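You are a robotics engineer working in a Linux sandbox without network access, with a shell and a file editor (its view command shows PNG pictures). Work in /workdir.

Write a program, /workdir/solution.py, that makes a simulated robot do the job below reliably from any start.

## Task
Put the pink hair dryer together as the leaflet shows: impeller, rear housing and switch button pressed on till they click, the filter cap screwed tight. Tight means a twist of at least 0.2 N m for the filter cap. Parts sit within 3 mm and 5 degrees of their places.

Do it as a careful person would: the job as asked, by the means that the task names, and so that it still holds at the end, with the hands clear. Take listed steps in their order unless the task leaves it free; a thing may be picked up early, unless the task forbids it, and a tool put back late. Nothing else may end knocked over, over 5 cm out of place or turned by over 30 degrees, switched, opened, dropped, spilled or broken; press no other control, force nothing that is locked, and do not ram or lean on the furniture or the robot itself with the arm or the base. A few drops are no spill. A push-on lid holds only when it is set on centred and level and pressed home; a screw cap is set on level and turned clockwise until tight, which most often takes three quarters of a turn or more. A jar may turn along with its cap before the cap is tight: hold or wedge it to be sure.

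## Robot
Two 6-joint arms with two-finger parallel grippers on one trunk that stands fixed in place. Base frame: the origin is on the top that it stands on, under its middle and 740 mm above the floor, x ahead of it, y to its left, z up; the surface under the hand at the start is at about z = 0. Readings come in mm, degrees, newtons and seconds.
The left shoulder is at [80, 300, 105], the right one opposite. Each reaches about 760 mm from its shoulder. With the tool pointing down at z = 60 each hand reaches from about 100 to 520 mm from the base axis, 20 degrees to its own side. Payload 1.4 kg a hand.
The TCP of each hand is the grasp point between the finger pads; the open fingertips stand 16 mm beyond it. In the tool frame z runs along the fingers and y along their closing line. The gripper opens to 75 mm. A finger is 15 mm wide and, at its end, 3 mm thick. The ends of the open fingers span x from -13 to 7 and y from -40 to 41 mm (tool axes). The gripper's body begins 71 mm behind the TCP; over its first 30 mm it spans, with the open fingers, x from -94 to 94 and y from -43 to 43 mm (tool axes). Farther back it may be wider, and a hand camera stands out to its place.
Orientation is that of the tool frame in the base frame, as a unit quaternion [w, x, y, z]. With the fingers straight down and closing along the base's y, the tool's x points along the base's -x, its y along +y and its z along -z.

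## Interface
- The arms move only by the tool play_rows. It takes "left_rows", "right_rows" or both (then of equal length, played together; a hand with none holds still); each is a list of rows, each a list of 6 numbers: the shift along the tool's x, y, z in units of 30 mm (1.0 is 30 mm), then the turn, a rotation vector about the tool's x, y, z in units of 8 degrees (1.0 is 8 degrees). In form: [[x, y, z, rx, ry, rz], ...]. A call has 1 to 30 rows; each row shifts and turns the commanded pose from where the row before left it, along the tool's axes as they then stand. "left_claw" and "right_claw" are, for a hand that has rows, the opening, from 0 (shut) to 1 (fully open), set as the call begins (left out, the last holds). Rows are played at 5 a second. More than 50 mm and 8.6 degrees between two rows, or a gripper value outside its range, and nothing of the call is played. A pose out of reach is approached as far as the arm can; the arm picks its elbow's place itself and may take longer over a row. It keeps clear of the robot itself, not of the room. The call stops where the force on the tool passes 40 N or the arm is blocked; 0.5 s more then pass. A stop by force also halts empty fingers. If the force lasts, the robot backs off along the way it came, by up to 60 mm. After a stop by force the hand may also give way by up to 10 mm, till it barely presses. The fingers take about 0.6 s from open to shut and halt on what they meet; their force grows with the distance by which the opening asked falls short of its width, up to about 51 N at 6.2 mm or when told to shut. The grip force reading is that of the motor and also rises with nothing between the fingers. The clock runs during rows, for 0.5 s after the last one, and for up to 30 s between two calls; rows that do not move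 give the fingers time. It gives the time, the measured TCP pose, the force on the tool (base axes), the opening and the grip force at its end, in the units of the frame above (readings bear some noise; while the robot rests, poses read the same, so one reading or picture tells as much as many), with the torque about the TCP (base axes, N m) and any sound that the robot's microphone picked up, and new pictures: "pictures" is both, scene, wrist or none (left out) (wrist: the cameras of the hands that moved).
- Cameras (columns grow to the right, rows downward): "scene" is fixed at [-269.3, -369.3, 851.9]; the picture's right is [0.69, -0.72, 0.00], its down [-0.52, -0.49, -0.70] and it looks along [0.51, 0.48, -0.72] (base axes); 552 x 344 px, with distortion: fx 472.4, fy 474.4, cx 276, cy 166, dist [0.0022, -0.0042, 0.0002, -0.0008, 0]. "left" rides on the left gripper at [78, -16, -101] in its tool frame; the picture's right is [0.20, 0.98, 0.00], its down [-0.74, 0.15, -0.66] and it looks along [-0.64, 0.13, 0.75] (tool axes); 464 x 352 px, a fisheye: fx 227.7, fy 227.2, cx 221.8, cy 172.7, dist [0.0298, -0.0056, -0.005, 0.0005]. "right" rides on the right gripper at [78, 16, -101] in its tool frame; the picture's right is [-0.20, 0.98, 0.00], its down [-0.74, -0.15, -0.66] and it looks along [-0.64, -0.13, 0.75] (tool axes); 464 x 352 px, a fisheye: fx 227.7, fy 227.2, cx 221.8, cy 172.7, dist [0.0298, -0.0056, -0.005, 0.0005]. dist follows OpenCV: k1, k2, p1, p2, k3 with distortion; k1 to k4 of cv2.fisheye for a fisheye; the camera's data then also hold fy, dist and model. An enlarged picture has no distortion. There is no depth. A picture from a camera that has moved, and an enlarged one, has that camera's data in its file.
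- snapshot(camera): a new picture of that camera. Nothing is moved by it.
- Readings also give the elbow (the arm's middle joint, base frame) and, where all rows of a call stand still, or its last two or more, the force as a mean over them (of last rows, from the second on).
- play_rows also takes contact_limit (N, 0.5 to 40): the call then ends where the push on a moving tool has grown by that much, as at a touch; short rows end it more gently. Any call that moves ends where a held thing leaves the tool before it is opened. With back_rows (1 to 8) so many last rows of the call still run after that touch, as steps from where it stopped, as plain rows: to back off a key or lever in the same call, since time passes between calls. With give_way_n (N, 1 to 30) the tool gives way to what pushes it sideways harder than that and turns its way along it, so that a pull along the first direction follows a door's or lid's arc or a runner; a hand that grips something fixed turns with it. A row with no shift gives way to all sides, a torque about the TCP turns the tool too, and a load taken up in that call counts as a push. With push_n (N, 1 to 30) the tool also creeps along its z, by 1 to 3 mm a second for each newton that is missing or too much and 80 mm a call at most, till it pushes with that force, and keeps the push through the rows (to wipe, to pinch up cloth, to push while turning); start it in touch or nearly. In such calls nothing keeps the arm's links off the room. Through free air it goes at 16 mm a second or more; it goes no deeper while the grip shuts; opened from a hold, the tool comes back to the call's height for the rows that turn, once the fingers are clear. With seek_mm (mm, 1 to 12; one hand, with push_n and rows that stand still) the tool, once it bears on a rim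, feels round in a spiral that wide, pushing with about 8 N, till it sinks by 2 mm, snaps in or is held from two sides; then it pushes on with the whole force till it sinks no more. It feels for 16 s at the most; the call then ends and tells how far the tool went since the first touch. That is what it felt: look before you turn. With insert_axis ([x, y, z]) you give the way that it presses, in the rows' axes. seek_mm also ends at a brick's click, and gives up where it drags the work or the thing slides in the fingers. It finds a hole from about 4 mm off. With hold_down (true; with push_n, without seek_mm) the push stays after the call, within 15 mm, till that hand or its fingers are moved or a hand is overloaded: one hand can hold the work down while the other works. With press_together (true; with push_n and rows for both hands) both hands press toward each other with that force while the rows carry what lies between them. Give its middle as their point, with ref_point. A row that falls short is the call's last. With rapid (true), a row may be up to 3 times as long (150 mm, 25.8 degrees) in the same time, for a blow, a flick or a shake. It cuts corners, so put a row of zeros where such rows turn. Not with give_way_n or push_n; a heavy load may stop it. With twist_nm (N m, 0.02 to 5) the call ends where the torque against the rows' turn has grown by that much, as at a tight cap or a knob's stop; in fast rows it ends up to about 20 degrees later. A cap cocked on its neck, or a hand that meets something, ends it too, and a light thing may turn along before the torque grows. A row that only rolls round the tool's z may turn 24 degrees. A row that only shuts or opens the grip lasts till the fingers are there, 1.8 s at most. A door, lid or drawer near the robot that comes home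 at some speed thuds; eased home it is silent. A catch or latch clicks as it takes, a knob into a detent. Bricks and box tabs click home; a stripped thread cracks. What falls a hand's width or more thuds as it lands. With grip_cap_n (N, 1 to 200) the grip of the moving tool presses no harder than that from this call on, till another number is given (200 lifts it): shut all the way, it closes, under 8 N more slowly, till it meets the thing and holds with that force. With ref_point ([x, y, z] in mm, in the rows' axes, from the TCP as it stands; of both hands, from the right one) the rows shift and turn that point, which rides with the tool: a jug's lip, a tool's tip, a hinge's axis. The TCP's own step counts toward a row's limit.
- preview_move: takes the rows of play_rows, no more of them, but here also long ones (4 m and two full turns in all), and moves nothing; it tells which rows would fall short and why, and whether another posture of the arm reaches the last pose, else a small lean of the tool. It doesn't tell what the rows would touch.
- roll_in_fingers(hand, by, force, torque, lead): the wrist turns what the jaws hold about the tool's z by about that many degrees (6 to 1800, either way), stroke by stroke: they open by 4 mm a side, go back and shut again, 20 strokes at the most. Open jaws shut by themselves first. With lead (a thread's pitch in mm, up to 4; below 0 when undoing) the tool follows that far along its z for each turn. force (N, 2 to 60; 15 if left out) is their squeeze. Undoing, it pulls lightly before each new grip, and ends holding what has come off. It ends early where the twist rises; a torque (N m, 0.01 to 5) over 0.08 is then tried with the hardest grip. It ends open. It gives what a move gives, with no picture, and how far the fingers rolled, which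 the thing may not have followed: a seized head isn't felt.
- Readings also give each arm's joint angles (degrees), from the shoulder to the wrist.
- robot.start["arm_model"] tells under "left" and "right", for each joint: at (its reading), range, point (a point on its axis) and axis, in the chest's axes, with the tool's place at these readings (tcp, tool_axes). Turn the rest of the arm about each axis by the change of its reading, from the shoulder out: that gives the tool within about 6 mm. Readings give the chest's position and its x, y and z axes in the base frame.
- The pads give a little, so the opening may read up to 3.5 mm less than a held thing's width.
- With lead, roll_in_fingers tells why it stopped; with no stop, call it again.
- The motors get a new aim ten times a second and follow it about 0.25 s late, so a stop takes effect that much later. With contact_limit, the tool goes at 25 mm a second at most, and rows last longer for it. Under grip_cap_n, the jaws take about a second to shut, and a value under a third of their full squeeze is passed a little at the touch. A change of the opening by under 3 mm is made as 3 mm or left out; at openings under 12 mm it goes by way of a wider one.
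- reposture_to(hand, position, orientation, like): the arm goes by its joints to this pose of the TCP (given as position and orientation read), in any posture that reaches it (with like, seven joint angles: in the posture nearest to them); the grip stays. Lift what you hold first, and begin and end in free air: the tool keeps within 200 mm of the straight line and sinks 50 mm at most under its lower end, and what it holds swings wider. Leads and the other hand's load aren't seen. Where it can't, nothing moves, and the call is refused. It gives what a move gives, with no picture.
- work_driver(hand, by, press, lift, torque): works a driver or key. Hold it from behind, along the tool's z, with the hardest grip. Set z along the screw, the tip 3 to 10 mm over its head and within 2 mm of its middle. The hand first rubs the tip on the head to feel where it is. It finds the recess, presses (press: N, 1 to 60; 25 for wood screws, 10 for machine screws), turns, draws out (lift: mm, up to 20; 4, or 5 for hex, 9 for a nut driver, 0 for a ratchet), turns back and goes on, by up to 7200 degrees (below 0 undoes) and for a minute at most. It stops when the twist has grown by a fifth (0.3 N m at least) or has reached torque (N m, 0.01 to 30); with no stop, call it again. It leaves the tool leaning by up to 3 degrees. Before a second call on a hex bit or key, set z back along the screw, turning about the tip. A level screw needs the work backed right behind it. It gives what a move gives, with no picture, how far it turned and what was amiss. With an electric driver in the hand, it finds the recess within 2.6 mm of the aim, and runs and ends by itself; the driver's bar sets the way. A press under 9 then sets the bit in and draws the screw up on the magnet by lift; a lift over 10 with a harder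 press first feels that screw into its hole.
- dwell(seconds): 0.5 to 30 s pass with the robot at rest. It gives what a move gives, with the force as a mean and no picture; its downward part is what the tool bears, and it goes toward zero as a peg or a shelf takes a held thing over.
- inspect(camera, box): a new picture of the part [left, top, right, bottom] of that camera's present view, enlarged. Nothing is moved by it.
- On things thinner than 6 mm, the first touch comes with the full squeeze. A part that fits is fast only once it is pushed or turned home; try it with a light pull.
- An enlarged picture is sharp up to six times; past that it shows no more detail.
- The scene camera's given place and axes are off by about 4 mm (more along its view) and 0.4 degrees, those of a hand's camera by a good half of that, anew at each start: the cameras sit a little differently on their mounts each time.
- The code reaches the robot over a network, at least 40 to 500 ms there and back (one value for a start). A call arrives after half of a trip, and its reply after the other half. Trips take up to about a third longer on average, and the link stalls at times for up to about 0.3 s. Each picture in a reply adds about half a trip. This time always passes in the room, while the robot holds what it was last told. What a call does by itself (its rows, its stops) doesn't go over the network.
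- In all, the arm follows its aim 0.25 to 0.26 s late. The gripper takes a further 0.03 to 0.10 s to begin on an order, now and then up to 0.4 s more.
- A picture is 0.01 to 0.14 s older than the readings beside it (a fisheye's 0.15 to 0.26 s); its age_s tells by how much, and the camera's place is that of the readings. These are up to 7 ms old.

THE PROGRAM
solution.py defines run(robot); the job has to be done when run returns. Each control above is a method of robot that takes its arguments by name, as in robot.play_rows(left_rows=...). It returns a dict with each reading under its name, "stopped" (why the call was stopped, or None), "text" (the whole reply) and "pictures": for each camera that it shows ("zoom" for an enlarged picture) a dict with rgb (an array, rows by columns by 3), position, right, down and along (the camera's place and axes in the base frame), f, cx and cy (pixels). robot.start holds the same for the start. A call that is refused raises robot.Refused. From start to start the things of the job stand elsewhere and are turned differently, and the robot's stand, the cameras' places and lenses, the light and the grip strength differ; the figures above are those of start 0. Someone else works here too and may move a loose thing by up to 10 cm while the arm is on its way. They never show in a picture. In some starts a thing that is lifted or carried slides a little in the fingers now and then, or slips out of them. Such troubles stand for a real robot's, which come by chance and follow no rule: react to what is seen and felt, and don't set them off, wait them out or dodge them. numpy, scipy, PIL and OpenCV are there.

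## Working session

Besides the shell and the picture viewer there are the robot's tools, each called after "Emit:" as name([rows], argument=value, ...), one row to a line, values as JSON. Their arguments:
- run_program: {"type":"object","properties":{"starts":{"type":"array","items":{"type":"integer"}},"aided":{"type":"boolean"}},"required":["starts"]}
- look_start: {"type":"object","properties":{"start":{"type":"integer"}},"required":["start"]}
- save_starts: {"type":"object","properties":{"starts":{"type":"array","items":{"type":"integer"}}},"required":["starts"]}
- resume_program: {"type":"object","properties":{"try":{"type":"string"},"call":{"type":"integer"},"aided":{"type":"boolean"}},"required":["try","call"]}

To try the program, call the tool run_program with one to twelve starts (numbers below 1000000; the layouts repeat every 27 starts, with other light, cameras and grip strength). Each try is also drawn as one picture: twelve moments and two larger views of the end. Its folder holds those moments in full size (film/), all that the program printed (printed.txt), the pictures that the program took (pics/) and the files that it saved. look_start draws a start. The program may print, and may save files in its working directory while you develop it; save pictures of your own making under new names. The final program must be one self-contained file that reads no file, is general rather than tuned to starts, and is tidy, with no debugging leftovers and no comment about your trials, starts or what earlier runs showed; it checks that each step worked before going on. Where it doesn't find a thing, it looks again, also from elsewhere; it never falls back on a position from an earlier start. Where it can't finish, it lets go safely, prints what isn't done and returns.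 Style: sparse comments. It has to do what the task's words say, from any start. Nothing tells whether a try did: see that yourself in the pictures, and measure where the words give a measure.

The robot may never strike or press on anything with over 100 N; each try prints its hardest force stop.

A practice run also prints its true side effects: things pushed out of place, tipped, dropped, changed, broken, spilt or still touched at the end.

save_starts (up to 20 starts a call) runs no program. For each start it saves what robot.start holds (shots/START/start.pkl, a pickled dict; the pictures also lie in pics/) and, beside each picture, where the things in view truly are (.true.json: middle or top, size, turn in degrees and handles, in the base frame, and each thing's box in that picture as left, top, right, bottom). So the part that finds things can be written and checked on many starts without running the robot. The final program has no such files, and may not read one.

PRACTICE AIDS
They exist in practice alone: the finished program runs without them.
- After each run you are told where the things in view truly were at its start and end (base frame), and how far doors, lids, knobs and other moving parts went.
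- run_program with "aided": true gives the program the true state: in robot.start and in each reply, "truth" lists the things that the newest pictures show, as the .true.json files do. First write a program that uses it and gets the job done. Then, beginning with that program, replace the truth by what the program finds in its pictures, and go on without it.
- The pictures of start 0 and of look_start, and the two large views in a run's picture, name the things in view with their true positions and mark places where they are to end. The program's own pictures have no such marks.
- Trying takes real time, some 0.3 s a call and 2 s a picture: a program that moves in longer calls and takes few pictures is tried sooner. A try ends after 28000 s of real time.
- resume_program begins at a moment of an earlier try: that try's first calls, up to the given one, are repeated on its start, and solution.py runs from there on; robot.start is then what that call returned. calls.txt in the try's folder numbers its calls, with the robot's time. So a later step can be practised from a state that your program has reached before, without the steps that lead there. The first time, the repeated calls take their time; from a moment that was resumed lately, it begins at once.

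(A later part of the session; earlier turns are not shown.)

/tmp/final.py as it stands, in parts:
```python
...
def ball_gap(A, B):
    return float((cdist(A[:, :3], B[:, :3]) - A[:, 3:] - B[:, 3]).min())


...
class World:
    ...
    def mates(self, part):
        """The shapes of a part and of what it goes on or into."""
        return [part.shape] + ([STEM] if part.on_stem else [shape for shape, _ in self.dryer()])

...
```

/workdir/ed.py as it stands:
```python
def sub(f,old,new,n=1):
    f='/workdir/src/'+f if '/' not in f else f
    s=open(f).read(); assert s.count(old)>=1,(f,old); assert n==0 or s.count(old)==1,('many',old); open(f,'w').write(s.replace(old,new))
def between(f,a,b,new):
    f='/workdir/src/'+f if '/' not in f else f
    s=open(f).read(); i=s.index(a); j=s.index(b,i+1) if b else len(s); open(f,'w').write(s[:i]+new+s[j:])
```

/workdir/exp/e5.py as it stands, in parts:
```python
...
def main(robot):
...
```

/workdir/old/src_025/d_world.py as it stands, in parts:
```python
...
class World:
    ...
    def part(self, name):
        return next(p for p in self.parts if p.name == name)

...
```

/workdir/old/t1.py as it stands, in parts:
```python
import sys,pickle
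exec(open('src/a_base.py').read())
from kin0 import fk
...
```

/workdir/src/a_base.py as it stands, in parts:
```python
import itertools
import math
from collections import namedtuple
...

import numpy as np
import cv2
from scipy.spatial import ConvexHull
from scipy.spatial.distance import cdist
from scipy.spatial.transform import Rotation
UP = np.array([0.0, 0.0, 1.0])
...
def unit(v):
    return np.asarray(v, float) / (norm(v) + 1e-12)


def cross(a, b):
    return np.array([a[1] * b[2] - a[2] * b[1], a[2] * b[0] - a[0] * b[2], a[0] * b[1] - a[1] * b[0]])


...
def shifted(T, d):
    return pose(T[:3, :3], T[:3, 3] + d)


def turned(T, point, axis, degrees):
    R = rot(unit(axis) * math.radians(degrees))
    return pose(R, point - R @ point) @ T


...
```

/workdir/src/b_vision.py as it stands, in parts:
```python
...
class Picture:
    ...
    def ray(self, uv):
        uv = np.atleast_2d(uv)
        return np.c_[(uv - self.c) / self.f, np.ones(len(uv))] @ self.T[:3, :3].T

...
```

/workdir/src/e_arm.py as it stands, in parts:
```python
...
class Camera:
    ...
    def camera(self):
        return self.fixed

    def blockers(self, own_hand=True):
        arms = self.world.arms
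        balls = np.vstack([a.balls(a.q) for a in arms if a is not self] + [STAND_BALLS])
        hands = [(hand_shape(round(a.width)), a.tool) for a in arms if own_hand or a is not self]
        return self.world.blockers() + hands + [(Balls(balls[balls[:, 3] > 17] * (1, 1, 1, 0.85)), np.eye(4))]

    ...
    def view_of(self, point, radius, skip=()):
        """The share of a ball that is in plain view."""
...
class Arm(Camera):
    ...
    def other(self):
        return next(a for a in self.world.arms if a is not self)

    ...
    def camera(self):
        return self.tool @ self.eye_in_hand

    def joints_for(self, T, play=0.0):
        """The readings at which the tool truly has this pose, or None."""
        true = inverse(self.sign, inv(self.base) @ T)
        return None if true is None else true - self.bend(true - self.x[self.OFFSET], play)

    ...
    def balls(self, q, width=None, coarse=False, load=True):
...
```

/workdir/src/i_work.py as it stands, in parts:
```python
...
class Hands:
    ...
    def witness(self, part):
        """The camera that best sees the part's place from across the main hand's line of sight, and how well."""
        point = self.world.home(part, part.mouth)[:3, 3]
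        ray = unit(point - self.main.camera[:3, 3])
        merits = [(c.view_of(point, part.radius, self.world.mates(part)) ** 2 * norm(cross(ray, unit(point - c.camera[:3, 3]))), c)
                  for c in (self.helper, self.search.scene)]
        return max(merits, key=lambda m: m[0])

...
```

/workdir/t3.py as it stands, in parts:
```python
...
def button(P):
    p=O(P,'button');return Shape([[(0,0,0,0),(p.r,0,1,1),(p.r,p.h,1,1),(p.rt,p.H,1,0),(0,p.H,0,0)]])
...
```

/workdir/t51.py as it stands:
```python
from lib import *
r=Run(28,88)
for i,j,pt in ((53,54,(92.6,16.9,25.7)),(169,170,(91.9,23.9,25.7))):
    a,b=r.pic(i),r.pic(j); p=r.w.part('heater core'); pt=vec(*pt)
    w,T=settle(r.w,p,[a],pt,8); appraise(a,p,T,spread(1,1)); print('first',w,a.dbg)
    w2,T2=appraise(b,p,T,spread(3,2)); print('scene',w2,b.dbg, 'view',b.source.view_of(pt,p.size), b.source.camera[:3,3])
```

```bash
cd /workdir && sed -n 171,480p /tmp/final.py; for i in 1142 1259 1628 1860 2050 2281; do sed -n ${i}p /tmp/final.py; done
```

```text
class Picture:
    """An undistorted picture; T is the camera's pose as far as it is known."""

    def __init__(self, data):
        self.rgb = np.ascontiguousarray(data["rgb"], np.uint8)
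        self.h, self.w = self.rgb.shape[:2]
        self.f, self.c = float(data["f"]), vec(data["cx"], data["cy"])
        U, _, V = np.linalg.svd(np.array([data["right"], data["down"], data["along"]]).T)
        self.read = pose(U @ V, data["position"])
        self.T = self.read.copy()
        self.blockers, self.source, self.shares, self.sure = [], None, None, False
        self._smooth = {}

    @property
    def eye(self):
        return self.T[:3, 3]

    def project(self, P):
        X = (np.atleast_2d(P) - self.T[:3, 3]) @ self.T[:3, :3]
        return self.c + self.f * X[:, :2] / np.maximum(X[:, 2:], 1e-3), X

    def ray(self, uv):
        uv = np.atleast_2d(uv)
        return np.c_[(uv - self.c) / self.f, np.ones(len(uv))] @ self.T[:3, :3].T

    def on_level(self, uv, z):
        d = self.ray(uv)
        return self.eye + d * ((z - self.eye[2]) / np.minimum(d[:, 2], -1e-6))[:, None]

    def inside(self, uv, margin=0):
        return (uv.min(1) >= margin) & (uv[:, 0] <= self.w - 1 - margin) & (uv[:, 1] <= self.h - 1 - margin)

    def tones(self, sigma):
        """Log brightness and two log colour ratios, so that shade counts for little."""
        if sigma not in self._smooth:
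            g = np.log(cv2.GaussianBlur(self.rgb.astype(np.float32), (0, 0), sigma) + 18)
            r, gr, b = g[..., 0], g[..., 1], g[..., 2]
            self._smooth[sigma] = np.dstack([(r + gr + b) / 3, 1.5 * (r - gr), 1.2 * (b - (r + gr) / 2)])
        return self._smooth[sigma]


def lookup(image, uv):
    uv = np.asarray(uv, np.float32)
    flat = uv.reshape(len(uv), -1, 2)
    out = cv2.remap(image, flat[..., 0], flat[..., 1], cv2.INTER_LINEAR, borderMode=cv2.BORDER_REPLICATE)
    return out.reshape(uv.shape[:-1] + image.shape[2:])


class Hull:
    """A convex block given by its corners."""

    def __init__(self, corners):
        self.corners = np.array(corners, float)
        self.planes = np.unique(ConvexHull(self.corners).equations.round(5), axis=0)

    def entry(self, P, D):
        """Where the lines P + t D enter and leave the block."""
        a = P @ self.planes[:, :3].T + self.planes[:, 3]
        b = D @ self.planes[:, :3].T
        t = -a / np.where(np.abs(b) < 1e-9, 1e-9, b)
        return np.where(b < -1e-9, t, -1e9).max(1), np.where(b >= -1e-9, t, 1e9).min(1)

    def distance(self, P):
        return (P @ self.planes[:, :3].T + self.planes[:, 3]).max(-1)


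def box(x0, x1, y0, y1, z0, z1):
    return Hull([(x, y, z) for x in (x0, x1) for y in (y0, y1) for z in (z0, z1)])


class Shape:
    """Outlines (r, z, weight of the ring there, weight of the flank that follows) turned about z,
    with straight edges (from, to, weight) and blocks that hide what lies behind them."""

    def __init__(self, outlines=(), lines=(), blocks=()):
        self.rings = [v[:3] for o in outlines for v in o if v[2] > 0]
        self.cones = np.array([(*a[:2], *b[:2], a[3]) for o in outlines for a, b in zip(o, o[1:])]).reshape(-1, 5)
        self.lines = [(vec(*a), vec(*b), w) for a, b, w in lines]
        self.blocks = list(blocks)

    def hits(self, P, D):
        """For each line P + t D, all t at which it meets a surface (nan for none)."""
        out = [np.full((len(P), 1), np.nan)]
        if len(self.cones):
            r0, z0, r1, z1 = self.cones[:, :4].T
            flat = np.abs(z1 - z0) < 1e-3
            k = (r1 - r0) / np.where(flat, 1, z1 - z0)
            pp, pd, dd = ((u[:, :2] * v[:, :2]).sum(1)[:, None] for u, v in ((P, P), (P, D), (D, D)))
            pz, dz = P[:, 2:], np.where(np.abs(D[:, 2:]) < 1e-9, 1e-9, D[:, 2:])
            r = r0 + k * (pz - z0)
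            a, b, c = dd - (k * dz) ** 2, pd - r * k * dz, pp - r * r
            with np.errstate(invalid="ignore", divide="ignore"):
                root = np.sqrt(b * b - a * c)
                for t in ((-b - root) / a, (-b + root) / a):
                    z = pz + t * dz
                    out.append(np.where(~flat & ((z - z0) * (z - z1) <= 0), t, np.nan))
                t = (z0 - pz) / dz
                r = np.sqrt(np.maximum(pp + 2 * t * pd + t * t * dd, 0))
                out.append(np.where(flat & ((r - r0) * (r - r1) <= 0), t, np.nan))
        for block in self.blocks:
            a, b = block.entry(P, D)
            out += [np.where(a < b, t, np.nan)[:, None] for t in (a, b)]
        return np.hstack(out)

    def hides(self, P, eye, skin=0.8):
        D = eye - P
        far = np.linalg.norm(D, axis=1, keepdims=True)
        t = self.hits(P, D / far)
        return ((t > skin) & (t < far)).any(1)

    def edges(self, eye, step):
        """Points, tangents, weights and edge numbers of all edges seen from eye, hidden ones too."""
        parts = []
        for r, z, w in self.rings:
            n = int(min(120, max(14, 2 * math.pi * r / step)))
            a = (np.arange(n) + 0.5) * 2 * math.pi / n
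            c, s = np.cos(a), np.sin(a)
            parts.append((np.c_[r * c, r * s, np.full(n, z)], np.c_[-s, c, 0 * c], w))
        lines = list(self.lines)
        rho, az = math.hypot(eye[0], eye[1]), math.atan2(eye[1], eye[0])
        for r0, z0, r1, z1, w in self.cones:
            if w > 0:
                c = (r0 + (r1 - r0) * (eye[2] - z0) / (z1 - z0)) / max(rho, 1e-6)
                for side in (-1, 1) if abs(c) < 0.97 else ():
                    u = vec(math.cos(az + side * math.acos(c)), math.sin(az + side * math.acos(c)), 0)
                    lines.append(((r0 + 0.03) * u + z0 * UP, (r1 + 0.03) * u + z1 * UP, w))
        for a, b, w in lines:
            n = int(min(70, max(2, norm(b - a) / step)))
            parts.append((a + np.outer((np.arange(n) + 0.5) / n, b - a), np.tile(unit(b - a), (n, 1)), w))
        return (np.vstack([p[0] for p in parts]), np.vstack([p[1] for p in parts]),
                np.concatenate([np.full(len(p[0]), float(p[2])) for p in parts]),
                np.concatenate([np.full(len(p[0]), i) for i, p in enumerate(parts)]))


class Balls:
    """Rows of x, y, z, r that hide what lies behind them."""

    def __init__(self, balls):
        self.centres, self.radii = balls[:, :3], balls[:, 3]

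    def hides(self, P, eye):
        D, C = P - eye, self.centres - eye
        dots, far = D @ C.T, (D * D).sum(1)[:, None]
        t = np.clip(dots / far, 0, 1)
        return ((C * C).sum(1) - 2 * t * dots + t * t * far < self.radii ** 2).any(1)


def unblocked(P, eye, blockers):
    ok = np.ones(len(P), bool)
    for shape, T in blockers:
        Ti = inv(T)
        ok &= ~shape.hides(apply(Ti, P), apply(Ti, eye))
    return ok


class Trace:
    """The visible edges of some placed shapes in a picture, and how they move with a small
    shift and turn about a pivot."""

    def __init__(self, pic, placed, pivot, spacing=7.0):
        cols = []
        for k, (shape, T) in enumerate(placed):
            eye = apply(inv(T), pic.eye)
            depth = max(60.0, float((T[:3, 3] - pic.eye) @ pic.T[:3, 2]))
            P, D, w, ids = shape.edges(eye, spacing * depth / pic.f)
            cols.append((apply(T, P), D @ T[:3, :3].T, w, ids + 1000 * k))
        P, D, w, ids = (np.concatenate(c) for c in zip(*cols))
        uv, X = pic.project(P)
        ok = pic.inside(uv, 3) & (X[:, 2] > 20)
        own = np.ones(len(P), bool)
        own[ok] = unblocked(P[ok], pic.eye, placed)
        self.possible = float(w[own].sum())
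        ok &= own
        ok[ok] = unblocked(P[ok], pic.eye, [b for b in pic.blockers if all(b[0] is not s for s, _ in placed)])
        self.pic, self.index = pic, np.flatnonzero(ok)
        self.P, self.uv, self.w, self.ids, X = P[ok], uv[ok], w[ok], ids[ok], X[ok]
        d = D[ok] @ pic.T[:3, :3]
        t = d[:, :2] - X[:, :2] * d[:, 2:] / X[:, 2:]
        length = np.linalg.norm(t, axis=1, keepdims=True)
        self.t = t / (length + 1e-9)
        self.w = self.w * np.minimum(1, length[:, 0] + 0.1)
        self.n = np.c_[-self.t[:, 1], self.t[:, 0]]
        g = np.c_[self.n, -(self.n * X[:, :2]).sum(1) / X[:, 2]] * (pic.f / X[:, 2:])
        self.g = g @ pic.T[:3, :3].T
        self.J = np.c_[self.g, np.cross(self.P - pivot, self.g)]

    def scan(self, reach, stride=1.0):
        """Edge strength (0 to 1) across each point, at self.s pixels from it."""
        sigma = 0.9 if stride < 1.5 else 1.6 if stride < 3 else 2.8
        m = int(math.ceil(reach / stride)) + 2
        s = np.arange(-m, m + 1) * stride
        side = np.arange(-2, 3) * 1.5
        uv = self.uv[:, None, None] + s[None, :, None, None] * self.n[:, None, None]
        uv = uv + side[None, None, :, None] * self.t[:, None, None]
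        v = lookup(self.pic.tones(sigma), uv)
        self.across = v.mean(2)
        g = np.linalg.norm(self.across[:, 2:] - self.across[:, :-2], axis=2) / (2 * stride)
        along = np.linalg.norm(v[:, 1:-1, 3:].mean(2) - v[:, 1:-1, :2].mean(2), axis=2) / 4.5
        g = np.maximum(g - 0.5 * along, 0) * (sigma + 0.6)
        a, b, c = g[:, :-2], g[:, 1:-1], g[:, 2:]
        peak = (b > a) & (b >= c)
        self.s = s[2:-2]
        self.at = self.s + stride * np.where(peak, 0.5 * (a - c) / np.minimum(a - 2 * b + c, -1e-9), 0)
        self.strength = np.where(peak, b * b / (b * b + 0.03 ** 2) * (0.75 + 0.25 * np.minimum(b / 0.25, 1)), 0)
        self.stride = stride
        return self

    def match(self, shift, sigma):
        """The likeliest edge for each point once it has moved by shift: its place and its worth."""
        p = self.strength * np.exp(-0.5 * ((self.at - shift[:, None]) / sigma) ** 2)
        k = p.argmax(1)
        rows = np.arange(len(k))
        return self.at[rows, k], p[rows, k]

    def table(self, sigma):
        """The worth of each place across each point."""
        m = int(math.ceil(2 * sigma / self.stride))
        padded = np.pad(self.strength, ((0, 0), (m, m)))
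        n = self.strength.shape[1]
        return np.max([padded[:, m + k:m + k + n] * math.exp(-0.5 * (k * self.stride / sigma) ** 2)
                       for k in range(-m, m + 1)], axis=0).astype(np.float32)


def twist(d, pivot):
    R = rot(d[3:])
    return pose(R, pivot + d[:3] - R @ pivot)


def untwist(M, pivot):
    return np.r_[apply(M, pivot) - pivot, rotvec(M[:3, :3])]


def spread(shift, turn, axes=None):
    """Covariance of a shift (mm) and a turn (degrees), given along the columns of axes."""
    C = np.diag(np.r_[np.broadcast_to(shift, 3), np.radians(np.broadcast_to(turn, 3))] ** 2.0)
    if axes is None:
        return C
    B = np.kron(np.eye(2), axes)
    return B @ C @ B.T


class Fit:
    """Moves placed shapes, all as one, onto the edges of some pictures.
    M is the motion found, score the share of their edges that the pictures bear out."""

    DRAWS = np.random.default_rng(0).normal(size=(1500, 6))

    def __init__(self, pics, placed, pivot, prior, start=None, scales=(1.0, 0.5, 0.25), spacing=7.0):
        self.pics, self.placed, self.pivot, self.spacing = pics, placed, np.array(pivot, float), spacing
        self.prior, self.M = prior, np.eye(4) if start is None else start
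        self.score = self.seen = self.count = 0.0
        self.H = np.zeros((6, 6))
        self.search(scales)
        for sigmas in ((4, 3, 2.2), (2.2, 1.6, 1.2), (1.2, 1.0)):
            self.polish(sigmas)

    def traces(self, spacing):
        placed = [(s, self.M @ T) for s, T in self.placed]
        out = [Trace(p, placed, apply(self.M, self.pivot), spacing) for p in self.pics]
        self.possible = sum(t.possible for t in out)
        return [t for t in out if len(t.w) > 3]

    def search(self, scales):
        root = np.linalg.cholesky(self.prior)
        for scale in scales:
            traces = self.traces(self.spacing * 1.5)
            if not traces:
                return
            wide = max(np.percentile(np.linalg.norm(t.J @ root, axis=1), 80) for t in traces) * scale
            if wide < 1.5:
                return
            reach = min(3 * wide + 3, 110)
            for t in traces:
                t.scan(reach, max(1.0, reach / 30))
            here = np.linalg.solve(root, untwist(self.M, self.pivot))
            best, size = np.zeros((1, 6)), 1.3 * scale
            for blur in (0.3, 0.17, 0.1):
                z = (best[:, None] + size * self.DRAWS.reshape(len(best), -1, 6)).reshape(-1, 6)
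                z[:len(best)] = best
                worth = -0.004 * ((z + here) ** 2).sum(1)
                total = sum(t.w.sum() for t in traces)
                for t in traces:
                    tab = t.table(max(1.2, blur * min(wide, 30)))
                    k = np.rint(((z @ root.T) @ t.J.T - t.s[0]) / t.stride).astype(int)
                    ok = (k >= 0) & (k < tab.shape[1])
                    worth += (tab[np.arange(len(t.w)), np.clip(k, 0, tab.shape[1] - 1)] * ok) @ t.w / total
                best, size = z[np.argsort(-worth)[:15]], size * 0.35
            self.M = twist(root @ best[0], apply(self.M, self.pivot)) @ self.M

    def polish(self, sigmas):
        self.last = traces = [t.scan(3 * sigmas[0] + 2) for t in self.traces(self.spacing)]
        if not traces:
            self.score = self.seen = self.count = 0.0
            return
        here, stiff, d = untwist(self.M, self.pivot), np.linalg.inv(self.prior), np.zeros(6)
        for sigma in np.repeat(sigmas, 2):
            H, b = np.zeros((6, 6)), np.zeros(6)
            for t in traces:
                t.found, t.worth = t.match(t.J @ d, sigma)
                w = t.w * t.worth / (0.15 + t.worth) * np.sqrt(t.worth) / (1.5 * sigma) ** 2
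                H += t.J.T @ (t.J * w[:, None])
                b += t.J.T @ (w * t.found)
            d = np.linalg.solve(H + stiff, b - stiff @ here)
        self.H = H
        self.M = twist(d, apply(self.M, self.pivot)) @ self.M
        self.count = sum(t.w.sum() for t in traces)
        self.score = sum(t.w @ t.worth for t in traces) / self.count
        self.seen = self.count / max(self.possible, 1e-6)


        links = [(*(a + s * (b - a)), 46 + 12 * s * s) for a, b in ((shoulder, elbow), (wrist, heel)) for s in (0.2, 0.4, 0.6, 0.8, 1)]
            return min([60.0] + [ball_gap(self.balls(q, coarse=True), self.other.balls(p)) for p in others_postures if p is not None])
        blockers = world.dryer() + [(p.shape, p.T) for p in world.parts if p.state == "loose" and p.T is not None and p is not part]
            seen = np.mean([pic.inside(pic.project(P)[0]) & unblocked(P, pic.eye, pic.blockers + world.blockers()) for pic in pics])
        merits = [(c.view_of(point, part.radius, self.world.mates(part)) ** 2 * norm(cross(ray, unit(point - c.camera[:3, 3]))), c)
            path = [arm.joints_for(shifted(turned(start, self.axis, UP, -a), -UP * self.PITCH * a / 360), arm.way) for a in angles]
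```

```bash
cd /workdir && grep -n '\.ray(\|\.across\b\|\.last\b\|\.g\b\|t\.P\b\|expected\.' src/*.py lib.py exp/dev3.py | cut -c1-140; cat > e1.py <<'E'
from ed import *
between('b_vision.py','    def ray(self','    def inside','')
sub('b_vision.py','''        self.pic, self.index = pic, np.flatnonzero(ok)
        self.P, self.uv, self.w, self.ids, X = P[ok], uv[ok], w[ok], ids[ok], X[ok]
''','''        self.pic, self.uv, self.w, X = pic, uv[ok], w[ok], X[ok]
''')
sub('b_vision.py','''        self.g = g @ pic.T[:3, :3].T
        self.J = np.c_[self.g, np.cross(self.P - pivot, self.g)]
''','''        g = g @ pic.T[:3, :3].T
        self.J = np.c_[g, np.cross(P[ok] - pivot, g)]
''')
sub('b_vision.py','self.across','across',0)
sub('b_vision.py','self.last = traces','traces')
sub('b_vision.py','for k, (shape, T) in enumerate(placed):','for shape, T in placed:')
sub('b_vision.py','P, D, w, ids = ','P, D, w = ',0)
sub('b_vision.py',', w, ids + 1000 * k))',', w))')
sub('b_vision.py','''for p in parts]),
                np.concatenate([np.full(len(p[0]), i) for i, p in enumerate(parts)]))''','for p in parts]))')
sub('b_vision.py','Points, tangents, weights and edge numbers of','Points, tangents and weights of')
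sub('a_base.py','import itertools\n','''"""Puts the hair dryer together: liner, heater, motor, impeller, rear housing, lint filter, cap, button.

Things are found by fitting their edges to pictures. Units are mm, degrees and newtons; poses are 4 x 4 matrices.
"""
import itertools
''')
sub('a_base.py','import numpy as np\nimport cv2\n','import cv2\nimport numpy as np\n')
sub('a_base.py','\nUP = np','\n\n# ---------------------------------------------------------------- geometry\n\nUP = np')
sub('e_arm.py','''46 + 12 * s * s) for a, b in ((shoulder''','''46 + 12 * s * s)
                 for a, b in ((shoulder''')
sub('e_arm.py','''            return min([60.0] + [ball_gap(self.balls(q, coarse=True), self.other.balls(p)) for p in others_postures if p is not None])
''','''            own = self.balls(q, coarse=True)
            return min([60.0] + [ball_gap(own, self.other.balls(p)) for p in others_postures if p is not None])
''')
sub('g_plan.py','if p.state == "loose" and p.T is not None and p is not part]','if p.state == "loose" and p is not part]')
sub('h_search.py','''pic.blockers + world.blockers()) for pic in pics])''','''pic.blockers + world.blockers())
                            for pic in pics])''')
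sub('i_work.py','''        ray = unit(point - self.main.camera[:3, 3])
        merits = [(c.view_of(point, part.radius, self.world.mates(part))''','''        ray, mates = unit(point - self.main.camera[:3, 3]), self.world.mates(part)
        merits = [(c.view_of(point, part.radius, mates)''')
sub('i_work.py','''            path = [arm.joints_for(shifted(turned(start, self.axis, UP, -a), -UP * self.PITCH * a / 360), arm.way) for a in angles]
''','''            helix = [shifted(turned(start, self.axis, UP, -a), -UP * self.PITCH * a / 360) for a in angles]
            path = [arm.joints_for(T, arm.way) for T in helix]
''')
E
python e1.py && ./build.sh && python t51.py; sed -n 1,58p src/c_models.py
```

```text
src/b_vision.py:31:        d = self.ray(uv)
src/b_vision.py:188:        self.g = g @ pic.T[:3, :3].T
src/b_vision.py:189:        self.J = np.c_[self.g, np.cross(self.P - pivot, self.g)]
src/b_vision.py:200:        self.across = v.mean(2)
src/b_vision.py:201:        g = np.linalg.norm(self.across[:, 2:] - self.across[:, :-2], axis=2) / (2 * stride)
src/b_vision.py:295:        self.last = traces = [t.scan(3 * sigmas[0] + 2) for t in self.traces(self.spacing)]
src/i_work.py:39:        if expected.w.sum() < 0.3 * expected.possible:
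2543 solution.py
first 0.9287366135212701 (np.float64(0.6291632648878065), 0.6275660884686005, np.float64(0.9061390352982834))
scene 0.549464813837301 (np.float64(0.3914925548038303), 0.41052749554316204, np.float64(0.7756066786892142)) view 0.6923076923076923 [-267.16  -75.62  913.42]
first 0.9504983560665285 (np.float64(0.6390644913815486), 0.5866595949882116, np.float64(0.9059249891498845))
scene 0.5959462560595575 (np.float64(0.40976452663359597), 0.4254010988444817, np.float64(0.7679621050337766)) view 0.6923076923076923 [-267.16  -75.62  913.42]


# ---------------------------------------------------------------- the things of the job

BOARD_TOP, BOARD_HALF, BARREL_TOP = 14.0, vec(275, 165), 82.0
BODY_ON_BOARD = pose(None, vec(-40, -15, BOARD_TOP))
LEAFLET_ON_BOARD = pose(None, vec(-6, 265, 0))
STEM_ON_BODY = pose(None, vec(85.5, 0, 0))


def board_shape():
    c = [BOARD_HALF * s for s in ((-1, -1), (1, -1), (1, 1), (-1, 1))]
    return Shape(lines=[((*c[i], BOARD_TOP), (*c[i - 1], BOARD_TOP), 1) for i in range(4)],
                 blocks=[box(-275, 275, -165, 165, 0, BOARD_TOP)])


def leaflet_shape():
    c = [(-210, -99, 0), (210, -99, 0), (210, 54, 265), (-210, 54, 265)]
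    return Shape(lines=[(c[i], c[i - 1], 1) for i in range(4)],
                 blocks=[Hull([(x, y, z) for x in (-213, 213) for y, z in ((-97, 0), (57, 267), (97, 0))])])


def body_shape():
    cradle = [(37.8, 0, 0.5, 1), (37.8, 11.5, 1, 0), (27.4, 11.5, 0, 0)]
    barrel = [(27.4, 11.5, 0, 0.5), (32.2, 38, 0, 0.5), (34.5, 50.4, 0, 1), (34.5, 73, 1, 0), (30, 73, 0.5, 1),
              (30, 82, 1, 0), (25.85, 82, 1, 0), (25.85, 14, 0, 0)]
    handle = [((40, y, z), (143, y, z), 0.4) for y in (-14.5, 14.5) for z in (36.5, 58.3)]
    return Shape([cradle, barrel], handle, [box(30, 149.5, -14.4, 14.4, 36.6, 58.2), box(104, 126, -24, 24, 0, 36)])


def heater_shape():
    lines = []
    for R in map(rot_z, (0, 90, 180, 270)):
        for y in (-1, 1):
            corners = [R @ vec(x, y, z) for x, z in ((2, 0), (22, 0), (22, 43), (8, 43))]
            lines += [(a, b, 0.5) for a, b in zip(corners, corners[1:])]
    return Shape([[(8, 43, 0.7, 1.5), (8, 57, 1.5, 0), (0, 57, 0, 0)]], lines,
                 [box(-22, 22, -1, 1, 0, 43), box(-1, 1, -22, 22, 0, 43)])


def impeller_shape():
    outline = [(9, 71.7, 10.5), (23.3, 81.9, 10.6), (25.5, 73.4, 9.3), (25.7, 61.6, 6.5), (25.3, 51.4, 4),
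               (22.3, 43.7, 2.7), (16.5, 38.3, 0.6), (9, 41.6, 2.8)]
    lines, blades = [], []
    for k in range(7):
        v = np.array([rot_z(k * 360 / 7 + a) @ vec(r, 0, z) for r, a, z in outline])
        lines += [(a, b, 0.6) for a, b in zip(v, v[1:])]
        blades.append(Hull(v.mean(0) + 0.88 * (v - v.mean(0))))
    hub = [(0, 0, 0, 0), (9, 0, 0, 0), (9, 11, 0, 1.5), (9, 20.5, 1, 0), (7.5, 22, 1, 0), (0, 22, 0, 0)]
    return Shape([hub], lines, blades)


Grip = namedtuple("Grip", "height width shy", defaults=(0,))


@dataclass(eq=False)
class Part:
    """A part in its own frame: z along its axis, from its underside."""
```

Emit:
run_program(starts=[101,102,103,104,105,106,108,109,110,111,113,114], aided=true)

```text
start 101: the program ran to its end; ended at 901 s after 741 calls; force stops 0; side effects: none; picture: runs/030_start101/film.png
truly, at the start (base frame, mm): mica liner middle [668.0, 320.0, 25.0], turned -61.0 degrees; heater core middle [355.0, 299.0, 43.0], turned 150.0 degrees; dryer motor middle [448.0, 407.0, 37.0], turned 143.0 degrees; lint filter middle [268.0, -111.0, 22.0], turned 136.0 degrees; dryer impeller middle [286.0, 363.0, 25.0], turned 102.0 degrees; rear housing middle [82.0, -144.0, 38.0], turned 109.0 degrees; filter cap middle [243.0, 27.0, 24.0], turned 36.0 degrees; switch button middle [112.0, 137.0, 22.0], turned -69.0 degrees; dryer body middle [309.0, 167.0, 55.0], turned -128.0 degrees; dryer board middle [332.0, 171.0, 30.0], turned -128.0 degrees; dryer leaflet middle [540.0, 7.0, 133.0], turned -128.0 degrees
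truly, at the end (base frame, mm): mica liner middle [346.0, 212.0, 56.0], turned 121.0 degrees; heater core middle [345.0, 212.0, 55.0], turned 132.0 degrees; dryer motor middle [346.0, 212.0, 109.0], turned 108.0 degrees; lint filter middle [346.0, 212.0, 159.0], turned 178.0 degrees; dryer impeller middle [347.0, 212.0, 133.0], turned 69.0 degrees; rear housing middle [346.0, 212.0, 124.0], turned 102.0 degrees; filter cap middle [346.0, 212.0, 161.0], turned 99.0 degrees; switch button middle [293.0, 146.0, 82.0], turned -70.0 degrees; dryer body middle [310.0, 167.0, 55.0], turned -129.0 degrees; dryer board middle [332.0, 171.0, 30.0], turned -128.0 degrees
Trouble: the dryer impeller is no longer where it was.
The hair dryer is put together.

start 102: the program ran to its end; ended at 1109 s after 739 calls; force stops 0; side effects: none; picture: runs/030_start102/film.png
truly, at the start (base frame, mm): mica liner middle [459.0, 381.0, 44.0], turned 39.0 degrees; heater core middle [634.0, 255.0, 43.0], turned 65.0 degrees; dryer motor middle [580.0, 335.0, 32.0], turned 146.0 degrees; lint filter middle [202.0, -119.0, 8.0], turned -134.0 degrees; dryer impeller middle [221.0, 172.0, 21.0], turned 178.0 degrees; rear housing middle [425.0, -12.0, 52.0], turned -133.0 degrees; filter cap middle [267.0, 3.0, 24.0], turned 110.0 degrees; switch button middle [243.0, 85.0, 22.0], turned 3.0 degrees; dryer body middle [377.0, 105.0, 55.0], turned -133.0 degrees; dryer board middle [400.0, 107.0, 30.0], turned -133.0 degrees; dryer leaflet middle [593.0, -74.0, 133.0], turned -133.0 degrees
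truly, at the end (base frame, mm): mica liner middle [416.0, 146.0, 56.0], turned 28.0 degrees; heater core middle [416.0, 146.0, 55.0], turned 38.0 degrees; dryer motor middle [416.0, 146.0, 109.0], turned 92.0 degrees; lint filter middle [416.0, 146.0, 159.0], turned -38.0 degrees; rear housing middle [416.0, 146.0, 124.0], turned -112.0 degrees; filter cap middle [416.0, 146.0, 161.0], turned 75.0 degrees; switch button middle [358.0, 85.0, 82.0], turned 83.0 degrees; dryer body middle [376.0, 104.0, 55.0], turned -134.0 degrees; dryer board middle [400.0, 107.0, 30.0], turned -133.0 degrees
Trouble: the mica liner is no longer where it was.
The hair dryer is put together.

start 103: the program ran to its end; ended at 924 s after 684 calls; force stops 0; side effects: none; picture: runs/030_start103/film.png
truly, at the start (base frame, mm): mica liner middle [266.0, -280.0, 44.0], turned 45.0 degrees; heater core middle [212.0, -56.0, 43.0], turned -25.0 degrees; dryer motor middle [168.0, -240.0, 31.0], turned -152.0 degrees; lint filter middle [400.0, -89.0, 22.0], turned -113.0 degrees; dryer impeller middle [85.0, -91.0, 25.0], turned -1.0 degrees; rear housing middle [547.0, -364.0, 46.0], turned 134.0 degrees; filter cap middle [524.0, -236.0, 24.0], turned 18.0 degrees; switch button middle [371.0, -318.0, 22.0], turned 126.0 degrees; dryer body middle [335.0, -175.0, 55.0], turned -47.0 degrees; dryer board middle [334.0, -152.0, 30.0], turned -47.0 degrees; dryer leaflet middle [528.0, 28.0, 133.0], turned -47.0 degrees
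truly, at the end (base frame, mm): lint filter middle [296.0, -134.0, 159.0], turned -19.0 degrees; rear housing middle [296.0, -133.0, 124.0], turned -158.0 degrees; filter cap middle [296.0, -133.0, 161.0], turned 28.0 degrees; switch button middle [354.0, -195.0, 82.0], turned 165.0 degrees; dryer body middle [335.0, -175.0, 55.0], turned -47.0 degrees; dryer board middle [334.0, -152.0, 30.0], turned -47.0 degrees
The hair dryer is put together.

start 104: the program ran to its end; ended at 967 s after 658 calls; force stops 0; side effects: none; picture: runs/030_start104/film.png
truly, at the start (base frame, mm): mica liner middle [140.0, -20.0, 44.0], turned -110.0 degrees; heater core middle [246.0, -145.0, 43.0], turned -133.0 degrees; dryer motor middle [230.0, 7.0, 37.0], turned 42.0 degrees; lint filter middle [514.0, -235.0, 22.0], turned -52.0 degrees; dryer impeller middle [324.0, -263.0, 25.0], turned 135.0 degrees; rear housing middle [439.0, -33.0, 52.0], turned 58.0 degrees; filter cap middle [601.0, -297.0, 19.0], turned -42.0 degrees; switch button middle [196.0, -73.0, 22.0], turned 73.0 degrees; dryer body middle [383.0, -127.0, 55.0], turned -47.0 degrees; dryer board middle [382.0, -103.0, 30.0], turned -47.0 degrees; dryer leaflet middle [577.0, 76.0, 133.0], turned -47.0 degrees
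truly, at the end (base frame, mm): dryer motor middle [344.0, -84.0, 109.0], turned 20.0 degrees; lint filter middle [344.0, -84.0, 160.0], turned -18.0 degrees; rear housing middle [344.0, -85.0, 124.0], turned 34.0 degrees; filter cap middle [344.0, -85.0, 161.0], turned 14.0 degrees; switch button middle [401.0, -147.0, 82.0], turned 56.0 degrees; dryer body middle [383.0, -127.0, 55.0], turned -47.0 degrees; dryer board middle [382.0, -103.0, 30.0], turned -47.0 degrees
The hair dryer is put together.

start 105: the program ran to its end; ended at 804 s after 640 calls; force stops 0; side effects: none; picture: runs/030_start105/film.png
truly, at the start (base frame, mm): mica liner middle [98.0, -100.0, 44.0], turned -105.0 degrees; heater core middle [243.0, -31.0, 43.0], turned -134.0 degrees; dryer motor middle [173.0, -173.0, 37.0], turned -87.0 degrees; lint filter middle [618.0, -221.0, 22.0], turned 83.0 degrees; dryer impeller middle [312.0, -230.0, 25.0], turned -147.0 degrees; rear housing middle [468.0, -132.0, 52.0], turned 47.0 degrees; filter cap middle [518.0, -253.0, 24.0], turned 46.0 degrees; switch button middle [231.0, -213.0, 22.0], turned 132.0 degrees; dryer body middle [349.0, -154.0, 55.0], turned -44.0 degrees; dryer board middle [347.0, -131.0, 30.0], turned -44.0 degrees; dryer leaflet middle [553.0, 42.0, 133.0], turned -44.0 degrees
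truly, at the end (base frame, mm): heater core middle [309.0, -115.0, 55.0], turned -157.0 degrees; lint filter middle [308.0, -115.0, 159.0], turned 104.0 degrees; rear housing middle [309.0, -115.0, 124.0], turned 52.0 degrees; filter cap middle [309.0, -115.0, 161.0], turned 73.0 degrees; switch button middle [369.0, -174.0, 82.0], turned -171.0 degrees; dryer body middle [350.0, -155.0, 55.0], turned -44.0 degrees; dryer board middle [347.0, -131.0, 30.0], turned -44.0 degrees
The hair dryer is put together.

start 106: the program ran to its end; ended at 955 s after 669 calls; force stops 0; side effects: none; picture: runs/030_start106/film.png
truly, at the start (base frame, mm): mica liner middle [462.0, 220.0, 44.0], turned -8.0 degrees; heater core middle [322.0, 304.0, 43.0], turned 142.0 degrees; dryer motor middle [533.0, 291.0, 37.0], turned -141.0 degrees; lint filter middle [231.0, -21.0, 22.0], turned -97.0 degrees; dryer impeller middle [227.0, 201.0, 25.0], turned 179.0 degrees; rear housing middle [377.0, 15.0, 52.0], turned -135.0 degrees; filter cap middle [147.0, -82.0, 17.0], turned -136.0 degrees; switch button middle [107.0, 1.0, 22.0], turned -113.0 degrees; dryer body middle [333.0, 134.0, 55.0], turned -135.0 degrees; dryer board middle [357.0, 135.0, 30.0], turned -135.0 degrees; dryer leaflet middle [543.0, -52.0, 133.0], turned -135.0 degrees
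truly, at the end (base frame, mm): mica liner middle [374.0, 175.0, 56.0], turned -14.0 degrees; heater core middle [372.0, 175.0, 55.0], turned 121.0 degrees; dryer motor middle [374.0, 174.0, 109.0], turned -163.0 degrees; lint filter middle [374.0, 174.0, 160.0], turned -59.0 degrees; dryer impeller middle [375.0, 175.0, 133.0], turned 156.0 degrees; rear housing middle [374.0, 174.0, 124.0], turned -112.0 degrees; filter cap middle [374.0, 174.0, 161.0], turned -15.0 degrees; switch button middle [313.0, 115.0, 82.0], turned 27.0 degrees; dryer body middle [333.0, 134.0, 55.0], turned -135.0 degrees; dryer board middle [357.0, 135.0, 30.0], turned -135.0 degrees
Trouble: the filter cap is no longer where it was.
Trouble: the left arm stopped: left hand out of reach, approached as far as the arm can: row 1 (row 1: the arm would meet the robot's body; short by 5.0 mm and 1.0 degrees).
Trouble: no free way for the left arm.
Trouble: the left arm stopped: left hand out of reach, approached as far as the arm can: row 4 (row 4: the arm would meet the robot's body; short by 4.0 mm and 1.0 degrees).
The hair dryer is put together.

start 108: the program ran to its end; ended at 930 s after 691 calls; force stops 0; side effects: none; picture: runs/030_start108/film.png
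truly, at the start (base frame, mm): mica liner middle [291.0, 229.0, 44.0], turned -167.0 degrees; heater core middle [419.0, 418.0, 22.0], turned 8.0 degrees; dryer motor middle [138.0, 96.0, 37.0], turned 136.0 degrees; lint filter middle [262.0, -185.0, 18.0], turned -46.0 degrees; dryer impeller middle [144.0, 180.0, 25.0], turned 166.0 degrees; rear housing middle [382.0, 30.0, 52.0], turned 85.0 degrees; filter cap middle [389.0, -171.0, 24.0], turned 158.0 degrees; switch button middle [128.0, -23.0, 22.0], turned 6.0 degrees; dryer body middle [281.0, 79.0, 55.0], turned -94.0 degrees; dryer board middle [297.0, 96.0, 30.0], turned -94.0 degrees; dryer leaflet middle [561.0, 79.0, 133.0], turned -94.0 degrees
truly, at the end (base frame, mm): mica liner middle [285.0, 136.0, 56.0], turned 169.0 degrees; heater core middle [285.0, 136.0, 55.0], turned -38.0 degrees; lint filter middle [286.0, 136.0, 159.0], turned 122.0 degrees; rear housing middle [285.0, 136.0, 124.0], turned 74.0 degrees; filter cap middle [285.0, 136.0, 162.0], turned -174.0 degrees; switch button middle [279.0, 51.0, 82.0], turned 71.0 degrees; dryer body middle [281.0, 78.0, 55.0], turned -94.0 degrees; dryer board middle [297.0, 96.0, 30.0], turned -94.0 degrees
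The hair dryer is put together.

start 109: the program ran to its end; ended at 794 s after 649 calls; force stops 0; side effects: none; picture: runs/030_start109/film.png
truly, at the start (base frame, mm): mica liner middle [311.0, 15.0, 44.0], turned 127.0 degrees; heater core middle [205.0, -219.0, 43.0], turned 158.0 degrees; dryer motor middle [205.0, 25.0, 37.0], turned -149.0 degrees; lint filter middle [578.0, -235.0, 22.0], turned 27.0 degrees; dryer impeller middle [110.0, -127.0, 25.0], turned 19.0 degrees; rear housing middle [498.0, -172.0, 52.0], turned 154.0 degrees; filter cap middle [597.0, -342.0, 17.0], turned 52.0 degrees; switch button middle [302.0, -63.0, 22.0], turned 172.0 degrees; dryer body middle [357.0, -186.0, 55.0], turned -40.0 degrees; dryer board middle [353.0, -163.0, 30.0], turned -40.0 degrees; dryer leaflet middle [521.0, 41.0, 133.0], turned -40.0 degrees
truly, at the end (base frame, mm): lint filter middle [313.0, -149.0, 159.0], turned 73.0 degrees; rear housing middle [313.0, -149.0, 124.0], turned 169.0 degrees; filter cap middle [313.0, -149.0, 161.0], turned 97.0 degrees; switch button middle [378.0, -204.0, 82.0], turned 173.0 degrees; dryer body middle [357.0, -186.0, 55.0], turned -40.0 degrees; dryer board middle [353.0, -163.0, 30.0], turned -40.0 degrees
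The hair dryer is put together.

start 110: the program ran to its end; ended at 865 s after 604 calls; force stops 0; side effects: none; picture: runs/030_start110/film.png
truly, at the start (base frame, mm): mica liner middle [479.0, 403.0, 44.0], turned 140.0 degrees; heater core middle [322.0, 203.0, 43.0], turned -126.0 degrees; dryer motor middle [506.0, 277.0, 37.0], turned 149.0 degrees; lint filter middle [516.0, 152.0, 22.0], turned 81.0 degrees; dryer impeller middle [262.0, 127.0, 25.0], turned 47.0 degrees; rear housing middle [337.0, -103.0, 52.0], turned -131.0 degrees; filter cap middle [203.0, -36.0, 24.0], turned 1.0 degrees; switch button middle [375.0, 285.0, 22.0], turned -117.0 degrees; dryer body middle [382.0, 127.0, 55.0], turned -132.0 degrees; dryer board middle [405.0, 130.0, 30.0], turned -132.0 degrees; dryer leaflet middle [603.0, -45.0, 133.0], turned -132.0 degrees
truly, at the end (base frame, mm): mica liner middle [420.0, 170.0, 56.0], turned 106.0 degrees; heater core middle [419.0, 170.0, 55.0], turned -130.0 degrees; dryer motor middle [420.0, 169.0, 109.0], turned 130.0 degrees; lint filter middle [420.0, 169.0, 159.0], turned 46.0 degrees; dryer impeller middle [421.0, 169.0, 133.0], turned 74.0 degrees; rear housing middle [420.0, 169.0, 124.0], turned -89.0 degrees; filter cap middle [420.0, 169.0, 161.0], turned 48.0 degrees; switch button middle [363.0, 106.0, 82.0], turned -158.0 degrees; dryer body middle [382.0, 126.0, 55.0], turned -132.0 degrees; dryer board middle [405.0, 130.0, 30.0], turned -132.0 degrees
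The hair dryer is put together.

start 111: the program ran to its end; ended at 1016 s after 778 calls; force stops 0; side effects: none; picture: runs/030_start111/film.png
truly, at the start (base frame, mm): mica liner middle [246.0, 149.0, 44.0], turned 84.0 degrees; heater core middle [179.0, 95.0, 43.0], turned 103.0 degrees; dryer motor middle [168.0, -21.0, 37.0], turned 27.0 degrees; lint filter middle [482.0, 178.0, 22.0], turned 87.0 degrees; dryer impeller middle [272.0, -81.0, 21.0], turned -23.0 degrees; rear housing middle [345.0, 199.0, 52.0], turned 71.0 degrees; filter cap middle [670.0, 113.0, 24.0], turned 30.0 degrees; switch button middle [367.0, -111.0, 8.0], turned 33.0 degrees; dryer leaflet middle [390.0, 360.0, 133.0], turned 1.0 degrees; dryer body middle [414.0, 81.0, 55.0], turned 1.0 degrees; dryer board middle [396.0, 96.0, 30.0], turned 1.0 degrees
truly, at the end (base frame, mm): mica liner middle [357.0, 80.0, 56.0], turned 126.0 degrees; lint filter middle [357.0, 79.0, 159.0], turned 67.0 degrees; dryer impeller middle [358.0, 78.0, 133.0], turned 22.0 degrees; rear housing middle [357.0, 79.0, 124.0], turned 51.0 degrees; filter cap middle [357.0, 79.0, 161.0], turned 31.0 degrees; switch button middle [442.0, 82.0, 82.0], turned 92.0 degrees; dryer body middle [415.0, 81.0, 55.0], turned 2.0 degrees; dryer leaflet middle [390.0, 360.0, 133.0], turned 1.0 degrees; dryer board middle [396.0, 96.0, 30.0], turned 1.0 degrees
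Trouble: the left arm stopped: stopped in row 6 (left hand): the held thing left the tool; the commanded pose is now the measured one.
Trouble: the switch button is no longer where it was.
The hair dryer is put together.

start 113: the program ran to its end; ended at 984 s after 786 calls; force stops 0; side effects: none; picture: runs/030_start113/film.png
truly, at the start (base frame, mm): mica liner middle [633.0, 270.0, 44.0], turned 36.0 degrees; heater core middle [424.0, 268.0, 43.0], turned -65.0 degrees; dryer motor middle [518.0, 266.0, 37.0], turned -31.0 degrees; lint filter middle [414.0, 134.0, 22.0], turned 64.0 degrees; dryer impeller middle [539.0, 376.0, 20.0], turned 131.0 degrees; rear housing middle [131.0, -37.0, 47.0], turned 45.0 degrees; filter cap middle [204.0, -75.0, 24.0], turned 53.0 degrees; switch button middle [142.0, 92.0, 22.0], turned 128.0 degrees; dryer body middle [326.0, 161.0, 55.0], turned -133.0 degrees; dryer board middle [349.0, 164.0, 30.0], turned -133.0 degrees; dryer leaflet middle [550.0, -14.0, 133.0], turned -132.0 degrees
truly, at the end (base frame, mm): mica liner middle [364.0, 203.0, 56.0], turned 21.0 degrees; heater core middle [364.0, 202.0, 55.0], turned -81.0 degrees; dryer motor middle [364.0, 203.0, 109.0], turned -28.0 degrees; lint filter middle [364.0, 203.0, 159.0], turned 63.0 degrees; dryer impeller middle [365.0, 203.0, 133.0], turned 83.0 degrees; rear housing middle [364.0, 203.0, 124.0], turned 153.0 degrees; filter cap middle [364.0, 203.0, 161.0], turned 117.0 degrees; switch button middle [307.0, 140.0, 82.0], turned 131.0 degrees; dryer body middle [325.0, 160.0, 55.0], turned -133.0 degrees; dryer board middle [349.0, 164.0, 30.0], turned -133.0 degrees
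The hair dryer is put together.

start 114: the program ran to its end; ended at 965 s after 743 calls; force stops 0; side effects: none; picture: runs/030_start114/film.png
truly, at the start (base frame, mm): mica liner middle [248.0, 205.0, 44.0], turned 76.0 degrees; heater core middle [479.0, 364.0, 43.0], turned -22.0 degrees; dryer motor middle [469.0, 197.0, 37.0], turned 121.0 degrees; lint filter middle [262.0, -134.0, 22.0], turned -162.0 degrees; dryer impeller middle [682.0, 204.0, 22.0], turned -77.0 degrees; rear housing middle [344.0, -33.0, 52.0], turned -28.0 degrees; filter cap middle [127.0, -24.0, 20.0], turned 108.0 degrees; switch button middle [354.0, 295.0, 22.0], turned -172.0 degrees; dryer body middle [347.0, 133.0, 55.0], turned -139.0 degrees; dryer board middle [370.0, 133.0, 30.0], turned -139.0 degrees; dryer leaflet middle [543.0, -68.0, 133.0], turned -139.0 degrees
truly, at the end (base frame, mm): mica liner middle [390.0, 170.0, 56.0], turned 46.0 degrees; heater core middle [389.0, 170.0, 55.0], turned -59.0 degrees; dryer motor middle [389.0, 170.0, 109.0], turned 55.0 degrees; lint filter middle [390.0, 169.0, 159.0], turned -124.0 degrees; dryer impeller middle [388.0, 170.0, 133.0], turned -114.0 degrees; rear housing middle [390.0, 170.0, 124.0], turned -5.0 degrees; filter cap middle [390.0, 170.0, 161.0], turned 139.0 degrees; switch button middle [325.0, 114.0, 82.0], turned 153.0 degrees; dryer body middle [346.0, 132.0, 55.0], turned -139.0 degrees; dryer board middle [370.0, 133.0, 30.0], turned -139.0 degrees
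Trouble: the filter cap is no longer where it was.
The hair dryer is put together.
```

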